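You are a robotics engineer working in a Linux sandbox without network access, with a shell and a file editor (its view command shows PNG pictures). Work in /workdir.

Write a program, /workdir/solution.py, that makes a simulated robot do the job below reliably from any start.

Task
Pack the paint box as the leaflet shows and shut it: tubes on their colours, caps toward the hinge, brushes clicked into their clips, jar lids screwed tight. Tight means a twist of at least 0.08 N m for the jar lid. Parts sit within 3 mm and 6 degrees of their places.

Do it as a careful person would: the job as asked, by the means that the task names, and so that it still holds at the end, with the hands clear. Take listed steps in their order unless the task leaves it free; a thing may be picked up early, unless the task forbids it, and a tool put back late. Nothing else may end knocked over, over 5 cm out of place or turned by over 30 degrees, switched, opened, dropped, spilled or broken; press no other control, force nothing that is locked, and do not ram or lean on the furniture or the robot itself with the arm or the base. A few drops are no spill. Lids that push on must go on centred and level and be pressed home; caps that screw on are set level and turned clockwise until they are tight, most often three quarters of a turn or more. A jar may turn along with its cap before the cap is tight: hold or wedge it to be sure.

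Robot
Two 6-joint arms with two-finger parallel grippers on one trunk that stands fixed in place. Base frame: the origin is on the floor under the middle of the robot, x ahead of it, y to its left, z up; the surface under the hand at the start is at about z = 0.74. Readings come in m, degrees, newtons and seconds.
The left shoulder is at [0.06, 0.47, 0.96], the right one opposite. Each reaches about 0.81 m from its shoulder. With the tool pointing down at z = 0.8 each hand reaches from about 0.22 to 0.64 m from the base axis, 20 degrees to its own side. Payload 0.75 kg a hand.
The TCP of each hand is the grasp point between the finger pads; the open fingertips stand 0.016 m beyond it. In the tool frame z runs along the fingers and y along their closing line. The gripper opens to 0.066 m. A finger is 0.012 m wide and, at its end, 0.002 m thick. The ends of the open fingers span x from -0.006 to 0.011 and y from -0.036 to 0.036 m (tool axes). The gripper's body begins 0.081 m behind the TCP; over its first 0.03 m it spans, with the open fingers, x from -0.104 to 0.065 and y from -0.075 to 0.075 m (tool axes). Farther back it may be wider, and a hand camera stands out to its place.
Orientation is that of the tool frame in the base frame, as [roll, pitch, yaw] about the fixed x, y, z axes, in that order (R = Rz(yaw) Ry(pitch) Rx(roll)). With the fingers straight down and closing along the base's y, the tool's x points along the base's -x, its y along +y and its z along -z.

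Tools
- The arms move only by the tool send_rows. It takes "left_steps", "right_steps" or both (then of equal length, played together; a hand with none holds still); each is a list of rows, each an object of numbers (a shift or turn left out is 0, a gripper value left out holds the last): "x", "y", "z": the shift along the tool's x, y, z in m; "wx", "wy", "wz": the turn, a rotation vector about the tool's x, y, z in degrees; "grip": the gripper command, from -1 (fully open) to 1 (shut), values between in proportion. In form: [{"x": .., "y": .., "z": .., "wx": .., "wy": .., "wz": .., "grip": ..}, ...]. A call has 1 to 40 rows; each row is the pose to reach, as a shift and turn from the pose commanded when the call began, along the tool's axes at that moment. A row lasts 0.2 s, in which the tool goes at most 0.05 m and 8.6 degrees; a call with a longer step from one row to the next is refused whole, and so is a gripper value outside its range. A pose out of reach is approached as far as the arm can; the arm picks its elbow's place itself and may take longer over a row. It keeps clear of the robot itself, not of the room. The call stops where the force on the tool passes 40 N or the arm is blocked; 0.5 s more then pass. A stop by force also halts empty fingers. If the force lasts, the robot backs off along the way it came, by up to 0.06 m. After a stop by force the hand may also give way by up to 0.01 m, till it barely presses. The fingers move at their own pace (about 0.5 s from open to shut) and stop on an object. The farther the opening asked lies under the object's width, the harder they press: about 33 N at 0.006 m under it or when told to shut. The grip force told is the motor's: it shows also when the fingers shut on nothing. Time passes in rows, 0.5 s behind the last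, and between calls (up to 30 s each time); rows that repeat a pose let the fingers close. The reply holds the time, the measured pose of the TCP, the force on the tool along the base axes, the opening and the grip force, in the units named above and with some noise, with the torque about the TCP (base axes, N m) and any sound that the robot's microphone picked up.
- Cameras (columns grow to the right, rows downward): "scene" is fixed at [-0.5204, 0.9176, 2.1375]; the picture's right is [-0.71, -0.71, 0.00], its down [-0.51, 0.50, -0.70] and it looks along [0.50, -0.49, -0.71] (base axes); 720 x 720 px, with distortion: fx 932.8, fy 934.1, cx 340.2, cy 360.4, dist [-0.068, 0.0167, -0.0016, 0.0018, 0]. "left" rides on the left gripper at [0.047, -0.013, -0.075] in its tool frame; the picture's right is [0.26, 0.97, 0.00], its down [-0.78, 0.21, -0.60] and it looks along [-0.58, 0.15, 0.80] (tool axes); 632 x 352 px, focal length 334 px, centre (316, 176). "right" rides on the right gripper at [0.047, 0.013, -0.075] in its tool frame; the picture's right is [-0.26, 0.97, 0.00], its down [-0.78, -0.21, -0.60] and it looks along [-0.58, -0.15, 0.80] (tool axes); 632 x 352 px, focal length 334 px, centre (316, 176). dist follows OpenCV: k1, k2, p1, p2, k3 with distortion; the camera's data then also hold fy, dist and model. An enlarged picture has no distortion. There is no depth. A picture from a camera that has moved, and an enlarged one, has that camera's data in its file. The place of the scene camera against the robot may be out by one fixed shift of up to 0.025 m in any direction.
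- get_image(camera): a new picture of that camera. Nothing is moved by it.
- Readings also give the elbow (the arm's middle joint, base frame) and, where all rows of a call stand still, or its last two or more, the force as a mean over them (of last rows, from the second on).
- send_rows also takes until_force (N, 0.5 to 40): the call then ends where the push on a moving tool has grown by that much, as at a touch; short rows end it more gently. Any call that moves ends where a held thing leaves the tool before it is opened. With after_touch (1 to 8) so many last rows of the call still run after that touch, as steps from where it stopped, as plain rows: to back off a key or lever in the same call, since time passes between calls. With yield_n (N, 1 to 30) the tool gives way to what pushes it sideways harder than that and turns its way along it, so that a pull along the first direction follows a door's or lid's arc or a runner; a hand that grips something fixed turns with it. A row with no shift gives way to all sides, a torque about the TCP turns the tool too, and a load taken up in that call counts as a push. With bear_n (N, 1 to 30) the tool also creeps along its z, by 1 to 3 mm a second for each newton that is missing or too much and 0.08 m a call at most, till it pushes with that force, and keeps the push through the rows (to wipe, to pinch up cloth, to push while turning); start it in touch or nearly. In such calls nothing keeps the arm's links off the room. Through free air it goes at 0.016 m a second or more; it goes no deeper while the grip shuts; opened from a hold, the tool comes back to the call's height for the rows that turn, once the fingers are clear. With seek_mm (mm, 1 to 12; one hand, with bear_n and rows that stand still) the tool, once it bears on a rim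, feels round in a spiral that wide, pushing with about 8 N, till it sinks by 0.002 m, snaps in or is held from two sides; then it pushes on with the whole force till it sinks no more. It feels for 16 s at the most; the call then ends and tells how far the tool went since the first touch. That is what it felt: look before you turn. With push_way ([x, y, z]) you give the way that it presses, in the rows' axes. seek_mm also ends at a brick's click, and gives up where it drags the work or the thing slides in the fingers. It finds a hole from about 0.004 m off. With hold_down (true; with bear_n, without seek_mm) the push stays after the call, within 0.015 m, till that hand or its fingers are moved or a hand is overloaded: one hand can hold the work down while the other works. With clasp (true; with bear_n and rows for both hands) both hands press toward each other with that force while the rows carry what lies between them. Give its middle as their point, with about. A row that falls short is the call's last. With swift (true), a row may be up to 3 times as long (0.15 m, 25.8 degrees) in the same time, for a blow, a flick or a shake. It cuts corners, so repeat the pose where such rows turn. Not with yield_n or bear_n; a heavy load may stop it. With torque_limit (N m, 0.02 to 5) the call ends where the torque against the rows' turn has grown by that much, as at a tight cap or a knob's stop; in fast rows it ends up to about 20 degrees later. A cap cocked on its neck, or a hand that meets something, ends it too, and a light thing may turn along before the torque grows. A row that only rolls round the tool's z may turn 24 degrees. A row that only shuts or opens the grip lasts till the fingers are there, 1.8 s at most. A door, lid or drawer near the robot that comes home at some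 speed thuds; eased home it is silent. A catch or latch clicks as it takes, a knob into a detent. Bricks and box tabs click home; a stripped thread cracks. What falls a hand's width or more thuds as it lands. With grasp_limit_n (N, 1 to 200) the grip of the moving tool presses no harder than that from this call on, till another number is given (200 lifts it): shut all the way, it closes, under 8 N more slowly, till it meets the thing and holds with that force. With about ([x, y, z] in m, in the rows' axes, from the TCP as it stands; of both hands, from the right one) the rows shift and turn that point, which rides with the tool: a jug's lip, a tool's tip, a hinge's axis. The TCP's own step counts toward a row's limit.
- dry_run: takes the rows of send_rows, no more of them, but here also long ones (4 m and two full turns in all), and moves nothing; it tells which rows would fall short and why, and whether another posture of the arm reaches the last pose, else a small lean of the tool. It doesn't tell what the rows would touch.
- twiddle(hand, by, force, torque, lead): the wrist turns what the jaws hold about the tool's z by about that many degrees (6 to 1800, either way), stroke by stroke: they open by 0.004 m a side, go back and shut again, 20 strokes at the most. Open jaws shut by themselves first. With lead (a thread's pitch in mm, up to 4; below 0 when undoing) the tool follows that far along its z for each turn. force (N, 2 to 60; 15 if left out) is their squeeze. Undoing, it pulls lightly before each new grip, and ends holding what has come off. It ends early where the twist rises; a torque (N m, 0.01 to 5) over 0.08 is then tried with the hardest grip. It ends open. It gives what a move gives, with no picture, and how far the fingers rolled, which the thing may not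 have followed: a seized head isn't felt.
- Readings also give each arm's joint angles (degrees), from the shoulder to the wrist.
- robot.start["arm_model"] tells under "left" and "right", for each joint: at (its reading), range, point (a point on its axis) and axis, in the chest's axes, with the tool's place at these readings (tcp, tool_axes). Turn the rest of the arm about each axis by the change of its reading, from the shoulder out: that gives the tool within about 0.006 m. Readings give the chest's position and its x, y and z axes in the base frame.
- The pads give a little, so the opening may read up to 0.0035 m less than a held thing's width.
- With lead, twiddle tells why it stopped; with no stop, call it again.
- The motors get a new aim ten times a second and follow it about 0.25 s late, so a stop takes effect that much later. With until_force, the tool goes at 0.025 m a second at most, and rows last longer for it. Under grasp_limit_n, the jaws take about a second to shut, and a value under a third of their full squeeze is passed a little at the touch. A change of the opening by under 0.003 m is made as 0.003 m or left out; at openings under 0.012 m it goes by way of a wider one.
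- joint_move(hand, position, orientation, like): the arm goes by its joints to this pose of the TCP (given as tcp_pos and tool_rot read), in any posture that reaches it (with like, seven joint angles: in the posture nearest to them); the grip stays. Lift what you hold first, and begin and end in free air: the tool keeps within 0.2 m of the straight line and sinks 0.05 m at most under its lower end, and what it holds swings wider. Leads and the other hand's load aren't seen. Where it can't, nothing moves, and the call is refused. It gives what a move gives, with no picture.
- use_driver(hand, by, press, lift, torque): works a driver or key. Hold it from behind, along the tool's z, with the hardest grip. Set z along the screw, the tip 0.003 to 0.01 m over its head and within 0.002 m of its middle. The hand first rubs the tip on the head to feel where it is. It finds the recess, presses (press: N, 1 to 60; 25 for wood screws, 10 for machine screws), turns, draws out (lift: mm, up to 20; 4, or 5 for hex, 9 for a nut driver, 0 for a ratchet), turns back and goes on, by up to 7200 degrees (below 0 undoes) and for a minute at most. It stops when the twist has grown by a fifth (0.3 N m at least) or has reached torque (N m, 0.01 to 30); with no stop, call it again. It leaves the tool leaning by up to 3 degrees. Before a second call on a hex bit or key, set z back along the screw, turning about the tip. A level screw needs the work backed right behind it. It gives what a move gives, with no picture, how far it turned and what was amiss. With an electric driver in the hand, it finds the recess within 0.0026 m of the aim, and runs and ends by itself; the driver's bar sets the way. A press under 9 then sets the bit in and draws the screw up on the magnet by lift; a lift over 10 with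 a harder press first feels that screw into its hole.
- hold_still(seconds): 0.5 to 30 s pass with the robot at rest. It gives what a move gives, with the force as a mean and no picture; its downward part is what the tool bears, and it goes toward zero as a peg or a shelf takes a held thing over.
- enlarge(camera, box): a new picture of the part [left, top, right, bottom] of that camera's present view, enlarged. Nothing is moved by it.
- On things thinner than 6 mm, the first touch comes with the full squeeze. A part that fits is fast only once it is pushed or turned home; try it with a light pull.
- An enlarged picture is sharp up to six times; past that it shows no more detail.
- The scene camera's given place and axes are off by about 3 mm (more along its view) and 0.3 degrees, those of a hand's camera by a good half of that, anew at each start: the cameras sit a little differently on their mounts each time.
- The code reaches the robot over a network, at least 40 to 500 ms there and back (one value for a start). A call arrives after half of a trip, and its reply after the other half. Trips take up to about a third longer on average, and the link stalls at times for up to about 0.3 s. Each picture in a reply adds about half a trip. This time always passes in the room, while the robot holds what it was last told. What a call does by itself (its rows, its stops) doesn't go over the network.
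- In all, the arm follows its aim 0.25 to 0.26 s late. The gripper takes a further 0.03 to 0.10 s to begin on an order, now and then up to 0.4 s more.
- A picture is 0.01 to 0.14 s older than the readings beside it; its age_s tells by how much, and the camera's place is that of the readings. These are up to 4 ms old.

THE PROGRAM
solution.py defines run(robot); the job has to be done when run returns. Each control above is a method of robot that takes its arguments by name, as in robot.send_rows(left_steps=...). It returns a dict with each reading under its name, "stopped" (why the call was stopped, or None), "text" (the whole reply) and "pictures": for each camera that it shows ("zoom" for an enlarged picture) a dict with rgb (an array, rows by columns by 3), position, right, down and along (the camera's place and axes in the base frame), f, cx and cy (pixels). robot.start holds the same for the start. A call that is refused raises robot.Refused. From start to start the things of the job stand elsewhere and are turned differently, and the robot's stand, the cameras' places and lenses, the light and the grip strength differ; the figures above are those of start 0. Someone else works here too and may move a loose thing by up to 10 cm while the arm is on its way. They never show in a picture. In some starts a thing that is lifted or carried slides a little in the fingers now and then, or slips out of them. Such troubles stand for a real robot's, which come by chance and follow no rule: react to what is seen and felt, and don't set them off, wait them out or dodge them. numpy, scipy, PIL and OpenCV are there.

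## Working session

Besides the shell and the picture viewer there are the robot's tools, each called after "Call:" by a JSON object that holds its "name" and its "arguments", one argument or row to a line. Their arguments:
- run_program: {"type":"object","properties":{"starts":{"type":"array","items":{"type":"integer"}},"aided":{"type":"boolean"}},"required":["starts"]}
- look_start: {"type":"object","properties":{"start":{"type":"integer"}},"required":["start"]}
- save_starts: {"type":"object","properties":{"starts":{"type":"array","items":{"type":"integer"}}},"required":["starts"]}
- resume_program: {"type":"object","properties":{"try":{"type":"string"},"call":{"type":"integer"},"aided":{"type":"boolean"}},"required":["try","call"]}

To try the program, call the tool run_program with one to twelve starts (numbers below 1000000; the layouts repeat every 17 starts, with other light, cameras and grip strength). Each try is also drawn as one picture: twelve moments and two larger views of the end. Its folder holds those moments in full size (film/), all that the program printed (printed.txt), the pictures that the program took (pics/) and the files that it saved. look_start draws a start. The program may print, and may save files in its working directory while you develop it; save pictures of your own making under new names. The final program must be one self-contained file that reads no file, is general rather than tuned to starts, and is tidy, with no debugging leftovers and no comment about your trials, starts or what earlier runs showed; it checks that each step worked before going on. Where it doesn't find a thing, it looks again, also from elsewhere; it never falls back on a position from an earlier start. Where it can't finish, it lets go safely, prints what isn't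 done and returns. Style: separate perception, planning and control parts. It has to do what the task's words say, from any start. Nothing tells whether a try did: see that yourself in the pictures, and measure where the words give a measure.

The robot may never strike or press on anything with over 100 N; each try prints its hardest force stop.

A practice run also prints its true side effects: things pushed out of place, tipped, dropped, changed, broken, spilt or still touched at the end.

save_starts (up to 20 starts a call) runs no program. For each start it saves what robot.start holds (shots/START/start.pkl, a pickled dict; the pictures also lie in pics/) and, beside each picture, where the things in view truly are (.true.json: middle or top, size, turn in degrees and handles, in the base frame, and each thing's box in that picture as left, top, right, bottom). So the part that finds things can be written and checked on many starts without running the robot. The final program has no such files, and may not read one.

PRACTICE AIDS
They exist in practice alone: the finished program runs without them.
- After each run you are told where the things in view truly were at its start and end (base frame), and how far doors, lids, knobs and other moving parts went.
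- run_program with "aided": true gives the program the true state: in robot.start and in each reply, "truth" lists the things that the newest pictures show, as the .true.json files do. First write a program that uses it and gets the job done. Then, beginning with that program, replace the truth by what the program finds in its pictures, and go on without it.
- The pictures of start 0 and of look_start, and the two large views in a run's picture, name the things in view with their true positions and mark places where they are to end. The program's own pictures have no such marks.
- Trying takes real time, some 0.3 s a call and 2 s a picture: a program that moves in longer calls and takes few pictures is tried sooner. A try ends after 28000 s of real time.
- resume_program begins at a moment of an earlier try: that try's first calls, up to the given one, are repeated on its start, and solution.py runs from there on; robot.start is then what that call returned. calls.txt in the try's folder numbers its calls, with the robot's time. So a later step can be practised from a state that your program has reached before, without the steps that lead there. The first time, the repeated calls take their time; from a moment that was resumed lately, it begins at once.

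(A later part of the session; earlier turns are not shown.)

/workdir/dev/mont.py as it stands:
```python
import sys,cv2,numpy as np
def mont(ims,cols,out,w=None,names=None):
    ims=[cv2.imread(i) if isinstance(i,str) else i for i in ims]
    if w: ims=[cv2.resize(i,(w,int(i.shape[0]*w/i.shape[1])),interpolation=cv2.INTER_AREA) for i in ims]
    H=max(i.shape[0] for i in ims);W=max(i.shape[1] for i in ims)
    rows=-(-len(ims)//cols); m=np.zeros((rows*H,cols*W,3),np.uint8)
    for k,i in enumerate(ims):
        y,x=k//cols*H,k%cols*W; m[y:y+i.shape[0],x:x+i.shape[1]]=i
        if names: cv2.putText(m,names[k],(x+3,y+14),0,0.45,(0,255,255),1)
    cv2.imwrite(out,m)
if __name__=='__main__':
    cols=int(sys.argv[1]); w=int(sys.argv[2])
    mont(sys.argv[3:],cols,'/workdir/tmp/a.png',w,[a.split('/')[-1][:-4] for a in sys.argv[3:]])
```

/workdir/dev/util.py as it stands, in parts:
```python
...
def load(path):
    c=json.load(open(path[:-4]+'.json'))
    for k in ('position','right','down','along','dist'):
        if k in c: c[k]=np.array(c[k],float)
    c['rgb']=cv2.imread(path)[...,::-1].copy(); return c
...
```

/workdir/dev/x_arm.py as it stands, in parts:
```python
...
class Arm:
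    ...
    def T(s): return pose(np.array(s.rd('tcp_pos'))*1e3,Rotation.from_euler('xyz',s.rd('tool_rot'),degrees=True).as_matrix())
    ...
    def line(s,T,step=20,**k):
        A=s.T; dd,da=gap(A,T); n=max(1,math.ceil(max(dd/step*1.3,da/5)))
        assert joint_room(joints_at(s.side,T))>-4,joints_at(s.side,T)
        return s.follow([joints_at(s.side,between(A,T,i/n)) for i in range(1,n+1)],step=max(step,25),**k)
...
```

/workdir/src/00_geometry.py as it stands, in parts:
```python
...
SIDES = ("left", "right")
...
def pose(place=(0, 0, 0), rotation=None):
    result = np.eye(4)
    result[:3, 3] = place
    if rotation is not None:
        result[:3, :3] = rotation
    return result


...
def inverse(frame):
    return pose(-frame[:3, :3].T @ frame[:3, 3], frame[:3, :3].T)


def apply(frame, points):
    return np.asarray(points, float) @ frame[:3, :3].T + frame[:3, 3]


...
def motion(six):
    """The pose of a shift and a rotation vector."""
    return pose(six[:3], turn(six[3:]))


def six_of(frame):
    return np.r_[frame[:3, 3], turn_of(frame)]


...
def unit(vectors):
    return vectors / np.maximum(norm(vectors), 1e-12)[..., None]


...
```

View /workdir/tmp/a.png

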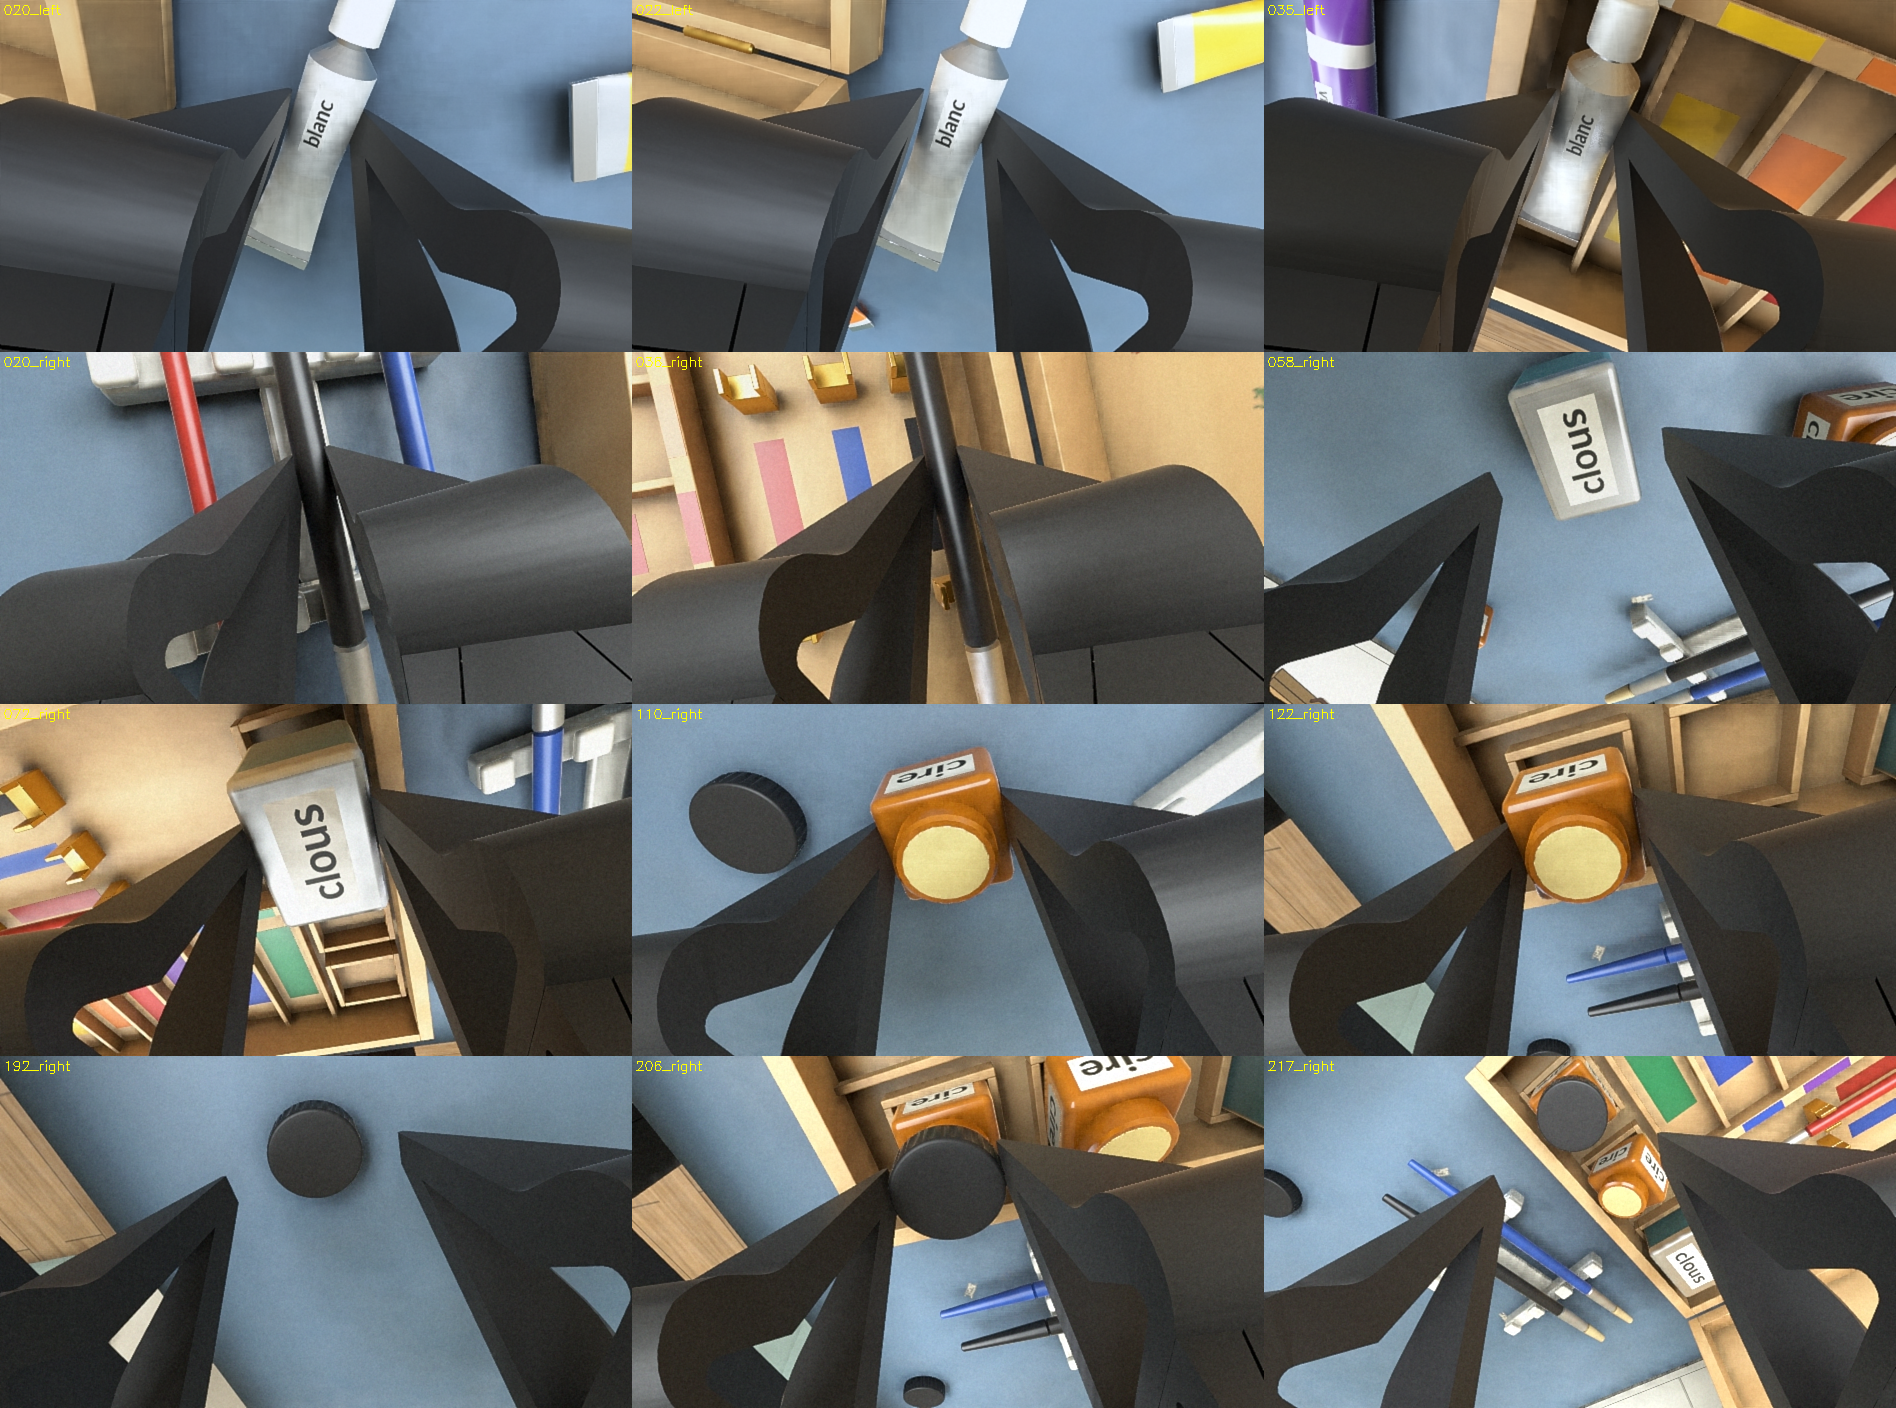

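```bash
cd /workdir && cat > dev/base.py <<'EOF'
import glob,json,pickle,sys,time,os
sys.path.insert(0,'/workdir/dev')
from mont import mont
def use(*names):
    for n in names:
        f=glob.glob(f'/workdir/src/{n}*.py')[0]; exec(compile(open(f).read(),f,'exec'),globals())
def raw(path):
    c=json.load(open(path[:-4]+'.json')); c['rgb']=cv2.imread(path)[...,::-1].copy(); return c
def campose(c): return pose(np.array(c['position'])*1e3,Rotation.from_matrix(np.c_[c['right'],c['down'],c['along']]).as_matrix())
def toolof(st,s): return pose(np.array(st[s+'_tcp_pos'])*1e3,Rotation.from_euler('xyz',st[s+'_tool_rot'],degrees=True).as_matrix())
use('00')
np.set_printoptions(precision=2,suppress=True,linewidth=170)
EOF
cat > tmp/t.py <<'EOF'
exec(open('/workdir/dev/base.py').read())
for s in SIDES:
    out=[]
    for k in range(17):
        st=pickle.load(open(f'shots/{k}/start.pkl','rb')); c=st['pictures'][s]; M=inverse(toolof(st,s))@campose(c)
        out.append(np.r_[M[:3,3],Rotation.from_matrix(M[:3,:3]).as_euler('xyz',degrees=True),c['f'],c['cx'],c['cy'],st[s+'_grip_width']*1e3])
    out=np.array(out); print(out.mean(0),out.std(0))
print({k:v for k,v in c.items() if k!='rgb'}); print(st.keys()); print(st['text'][:900])
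for r in('011_start13','011_start3'):
    L=pickle.load(open(f'runs/{r}/log.pkl','rb')); print([(e['n'],e['state']['left_grip_width'],e['state']['right_grip_width']) for e in L if e['name']=='get_image'])
e=[e for e in L if e['name']=='get_image'][0]; print(e['reply'].keys())
EOF
python3 tmp/t.py
```

```text
[ 47.05 -12.56 -75.16 -36.62   0.01  75.17 333.7  316.   176.    65.97] [0.32 0.29 0.18 0.06 0.06 0.06 0.   0.   0.   0.07]
[ 47.28  12.28 -76.58 -36.62   0.02 104.85 333.7  316.   176.    65.97] [0.78 0.66 0.22 0.06 0.06 0.07 0.   0.   0.   0.07]
{'position': array([ 0.3 , -0.22,  1.08]), 'right': array([0.26, 0.96, 0.02]), 'down': array([ 0.76, -0.22,  0.61]), 'along': array([ 0.59, -0.15, -0.79]), 'f': 333.7, 'cx': 316.0, 'cy': 176.0, 'age_s': 0.043}
dict_keys(['stopped', 'text', 'time', 'left_tcp_pos', 'left_tool_rot', 'left_contact_force', 'left_wrist_torque', 'left_grip_width', 'left_finger_force', 'left_joint angles', 'left_elbow', 'right_tcp_pos', 'right_tool_rot', 'right_contact_force', 'right_wrist_torque', 'right_grip_width', 'right_finger_force', 'right_joint angles', 'right_elbow', 'chest position', 'chest axes', 'pictures', 'arm_model'])
time: 0.0
left_tcp_pos: [0.3508, 0.0443, 0.955]
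left_tool_rot: [179.2, -0.5, 179.9]
left_contact_force: [-0.6, 0.5, -0.1]
left_wrist_torque: [0.05, 0.01, 0.0]
left_grip_width: 0.066
left_finger_force: 0.0
left_joint angles: [55.7, 34.6, 0.0, 58.9, 0.0, 87.5, 55.5]
left_elbow: [0.184, 0.2891, 1.173]
right_tcp_pos: [0.3533, -0.2318, 1.0059]
right_tool_rot: [179.4, 1.1, 179.5]
right_contact_force: [0.9, 0.2, 0.5]
right_wrist_torque: [-0.11, 0.03, 0.0]
right_grip_width: 0.066
right_finger_force: 0.0
right_joint angles: [39.2, 3.5, 0.0, 96.1, -0.2, 79.2, 39.7]
right_elbow: [0.12, -0.4209, 1.2559]
chest position: [0.0, 0.0, 0.9599]
chest axes: [[1.0, -0.0002, 0.0], [0.0002, 1.0, 0.0], [0.0, 0.0, 1.0]]
[(3, 0.066, 0.066), (5, 0.0459, 0.066), (7, 0.0239, 0.066), (9, 0.0081, 0.066), (13, 0.066, 0.066), (15, 0.066, 0.0459), (17, 0.066, 0.0239), (19, 0.066, 0.0081), (23, 0.066, 0.066), (32, 0.066, 0.066), (39, 0.066, 0.066), (41, 0.066, 0.066), (43, 0.066, 0.066), (45, 0.066, 0.066), (48, 0.066, 0.066), (50, 0.066, 0.066), (52, 0.066, 0.066), (55, 0.066, 0.066), (57, 0.066, 0.066), (59, 0.066, 0.066)]
[(3, 0.0659, 0.0659), (5, 0.046, 0.0659), (7, 0.0242, 0.0659), (9, 0.0082, 0.0659), (13, 0.0659, 0.0659), (15, 0.0659, 0.046), (17, 0.0659, 0.0242), (19, 0.0659, 0.0082)]
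dict_keys(['stopped', 'text', 'taken', 'truth', 'pics'])
```

```bash
cd /workdir && cat > dev/fingerfit.py <<'EOF'
exec(open('/workdir/dev/base.py').read())
from scipy.optimize import least_squares
MOUNT={s:pose((47.1,-12.4*k,-75.2),Rotation.from_euler('xyz',(-36.62,0,90-14.84*k),degrees=True).as_matrix()) for s,k in(('left',1),('right',-1))}
data=[]
for k in range(17):
    for s in SIDES: data.append(((k,s),66.,cv2.imread(f'shots/{k}/pics/000_{s}.png')[...,::-1]))
for k in(13,9,3):
    r=glob.glob(f'runs/01?_start{k}/pics/004_left.png')[0].split('/pics')[0]; L=pickle.load(open(r+'/log.pkl','rb')); G=[e for e in L if e['name']=='get_image'][:8]; ms={s:[] for s in SIDES}
    for e,f in zip(G,('004_left','006_left','008_left','011_left','016_right','018_right','021_right','023_right')):
        s=f[4:]; c=raw(f'{r}/pics/{f}.png'); w=e['state'][s+'_grip_width']*1e3; data.append(((k,s),65.97 if w>65 else w,c['rgb'])); ms[s].append(six_of(inverse(MOUNT[s])@inverse(toolof(e['state'],s))@campose(c)))
    print(k,[np.mean(v,0) for v in ms.values()])
# lines: (x,y,z) ends, y from the pad
LINES=np.array([[(5,2,16),(19,23,-36)],[(-5,0,16),(-26,4.8,-40)],[(5,0,16),(-5,0,16)]],float)
SPAN=((.06,.42),(.05,.75),(.25,.75))
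keys=sorted({d[0] for d in data})
def proj(M,P): Q=apply(inverse(M),P); return Q[...,:2]/Q[...,2:]*333.7+(315.5,175.5)
def measure(M,lines,w,img,rad):
    out=[]; g=np.sqrt(img.astype('f4').max(2)+4)
    for sg in(1,-1):
        mid=proj(M,np.array([0,sg*(w/2+7),-8.]))
        for j,(l,(a,b)) in enumerate(zip(lines,SPAN)):
            if w<40 and j>0 and sg*M[1,3]>0: continue
            if w<15 and j>0: continue
            e=proj(M,(l+(0,w/2,0))*(1,sg,1)); t=unit(e[1]-e[0]); n=np.array([-t[1],t[0]]); n*=np.sign(n@(e[0]-mid))
            fr=np.linspace(a,b,6 if j==2 else 20); uv=proj(M,((l[0]+fr[:,None]*(l[1]-l[0]))+(0,w/2,0))*(1,sg,1)); uv=uv[(uv>6).all(1)&(uv<(625,345)).all(1)]
            if not len(uv): continue
            s=np.arange(-rad-1,rad+1.01,.5); v=sum(cv2.remap(img.astype('f4').mean(2),(uv[:,None]+n*s[:,None]+t*k).astype('f4'),None,1,borderMode=1) for k in(-1,0,1))/3
            d=ndimage.gaussian_filter1d(v,1.6,axis=1,order=1,mode='nearest'); sc=d/(np.minimum.accumulate(v[:,::1],1)*0+np.roll(v,5,1)+10); sc[:,:3]=0
            k=np.argmax(d*(np.maximum.accumulate(np.roll(v,5,1)*(np.arange(len(s))>5),1)<85),1).clip(1,len(s)-2); r=np.arange(len(k)); A,B,C=d[r,k-1],d[r,k],d[r,k+1]; ok=(B>3)&(B>=A)&(B>=C)
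            for p in (uv+n*(s[k]+.25*(A-C)/np.minimum(A-2*B+C,-1e-6))[:,None])[ok]: out.append((sg,j,*p,np.sign(n@(-t[1],t[0]))))
    return np.array(out)
def resid(M,lines,w,m):
    P=(lines[m[:,1].astype(int)]+(0,w/2,0)); P[...,1]*=m[:,:1]; e=proj(M,P); t=unit(e[:,1]-e[:,0]); d=m[:,2:4]-e[:,0]; return (d[:,1]*t[:,0]-d[:,0]*t[:,1])*m[:,4]
def lines_of(p):
    l=LINES.copy(); l[0,:,:2]+=p[:4].reshape(2,2); l[1,:,:2]+=p[4:8].reshape(2,2); l[2,:,1]+=p[8]; l[2,:,2]+=p[9]; return l
def mount(k,x): return motion(np.r_[x[:3],0,0,0])@MOUNT[k[1]]@motion(np.r_[0,0,0,x[3:]])
p=np.zeros(10); xs={k:np.zeros(6) for k in keys}; SIG=np.array([1.7]*3+[.2]*3)
for it,rad in enumerate((22,16,10,6,4,3,3)):
    ms=[measure(mount(k,xs[k]),lines_of(p),w,img,rad) for k,w,img in data]
    for sub in range(4):
        N=10+6*len(keys); A=np.diag(np.r_[np.full(8,1/9),1/.3**2,1/.3**2,np.tile(1/SIG**2,len(keys))]); B=-A@np.r_[p,np.concatenate([xs[k] for k in keys])]; allr=[]
        for (k,w,img),m in zip(data,ms):
            F=lambda v:resid(mount(k,v[10:]),lines_of(v[:10]),w,m); v=np.r_[p,xs[k]]; r=F(v); J=np.array([(F(v+e*.01)-r)/.01 for e in np.eye(16)]).T
            W=1/(1+(r/(rad/7))**2)/(rad/3)**2*1; idx=np.r_[np.arange(10),10+6*keys.index(k)+np.arange(6)]; A[np.ix_(idx,idx)]+=J.T@(J*W[:,None]); B[idx]-=J.T@(W*r); allr+=list(abs(r))
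        d=np.linalg.solve(A,B); p+=d[:10]
        for i,k in enumerate(keys): xs[k]+=d[10+6*i:16+6*i]
    print(it,len(allr),np.percentile(allr,(50,90)),p)
print(lines_of(p).reshape(3,6))
for s in SIDES: v=np.array([xs[k] for k in keys if k[1]==s]); print(s,v.mean(0),v.std(0))
pickle.dump((lines_of(p),{k:mount(k,xs[k]) for k in keys}),open('tmp/fingers.pkl','wb'))
ims=[]
for i in(0,1,35,36,37,40):
    k,w,img=data[i]; im=img[...,::-1].copy()
    for sg in(1,-1):
        for l in lines_of(p): e=proj(mount(k,xs[k]),(l+(0,w/2,0))*(1,sg,1)); cv2.line(im,*map(tuple,np.round(e*16).astype(int)),(0,255,0),1,16,4)
    for q in ms[i]: cv2.circle(im,tuple(np.round(q[2:4]).astype(int)),1,(0,0,255),-1)
    ims.append(im)
mont(ims,3,'tmp/a.png')
EOF
python3 dev/fingerfit.py
```

```text
13 [array([-0.26, -0.42,  0.01,  0.07,  0.03,  0.08]), array([ 0.02, -0.41, -1.61,  0.04, -0.03, -0.03])]
9 [array([-0.53, -0.1 ,  0.06, -0.04, -0.09,  0.06]), array([-0.84,  0.07, -1.73, -0.09, -0.04,  0.08])]
3 [array([ 0.16,  0.29,  0.14, -0.03,  0.07,  0.01]), array([ 0.31,  1.56, -1.1 ,  0.06,  0.04, -0.02])]
0 4829 [0.26 0.79] [ 3.26  0.62  0.34  0.65  3.38 -0.01  4.24  0.76 -0.03  0.  ]
1 4841 [0.19 0.56] [ 3.33  0.41  0.17  1.09  3.48 -0.07  4.4   0.69 -0.06  0.01]
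2 4833 [0.14 0.4 ] [ 3.39  0.22  0.06  1.33  3.53 -0.09  4.59  0.6  -0.07  0.03]
3 4824 [0.11 0.32] [ 3.42  0.07  0.01  1.42  3.52 -0.08  4.7   0.55 -0.07  0.07]
4 4819 [0.09 0.29] [ 3.43  0.   -0.01  1.41  3.5  -0.06  4.75  0.53 -0.05  0.12]
5 4820 [0.08 0.27] [ 3.44 -0.03 -0.01  1.38  3.49 -0.05  4.77  0.52 -0.04  0.14]
6 4820 [0.08 0.27] [ 3.44 -0.03 -0.01  1.38  3.49 -0.05  4.78  0.52 -0.04  0.14]
[[  8.44   1.97  16.    18.99  24.38 -36.  ]
 [ -1.51  -0.05  16.   -21.22   5.32 -40.  ]
 [  5.    -0.04  16.14  -5.    -0.04  16.14]]
left [-0.06  0.02 -0.31  0.02  0.05 -0.09] [1.07 1.12 1.55 0.06 0.04 0.1 ]
right [-0.16 -0.37  0.08 -0.02 -0.05  0.05] [0.98 1.15 1.56 0.04 0.05 0.08]
```

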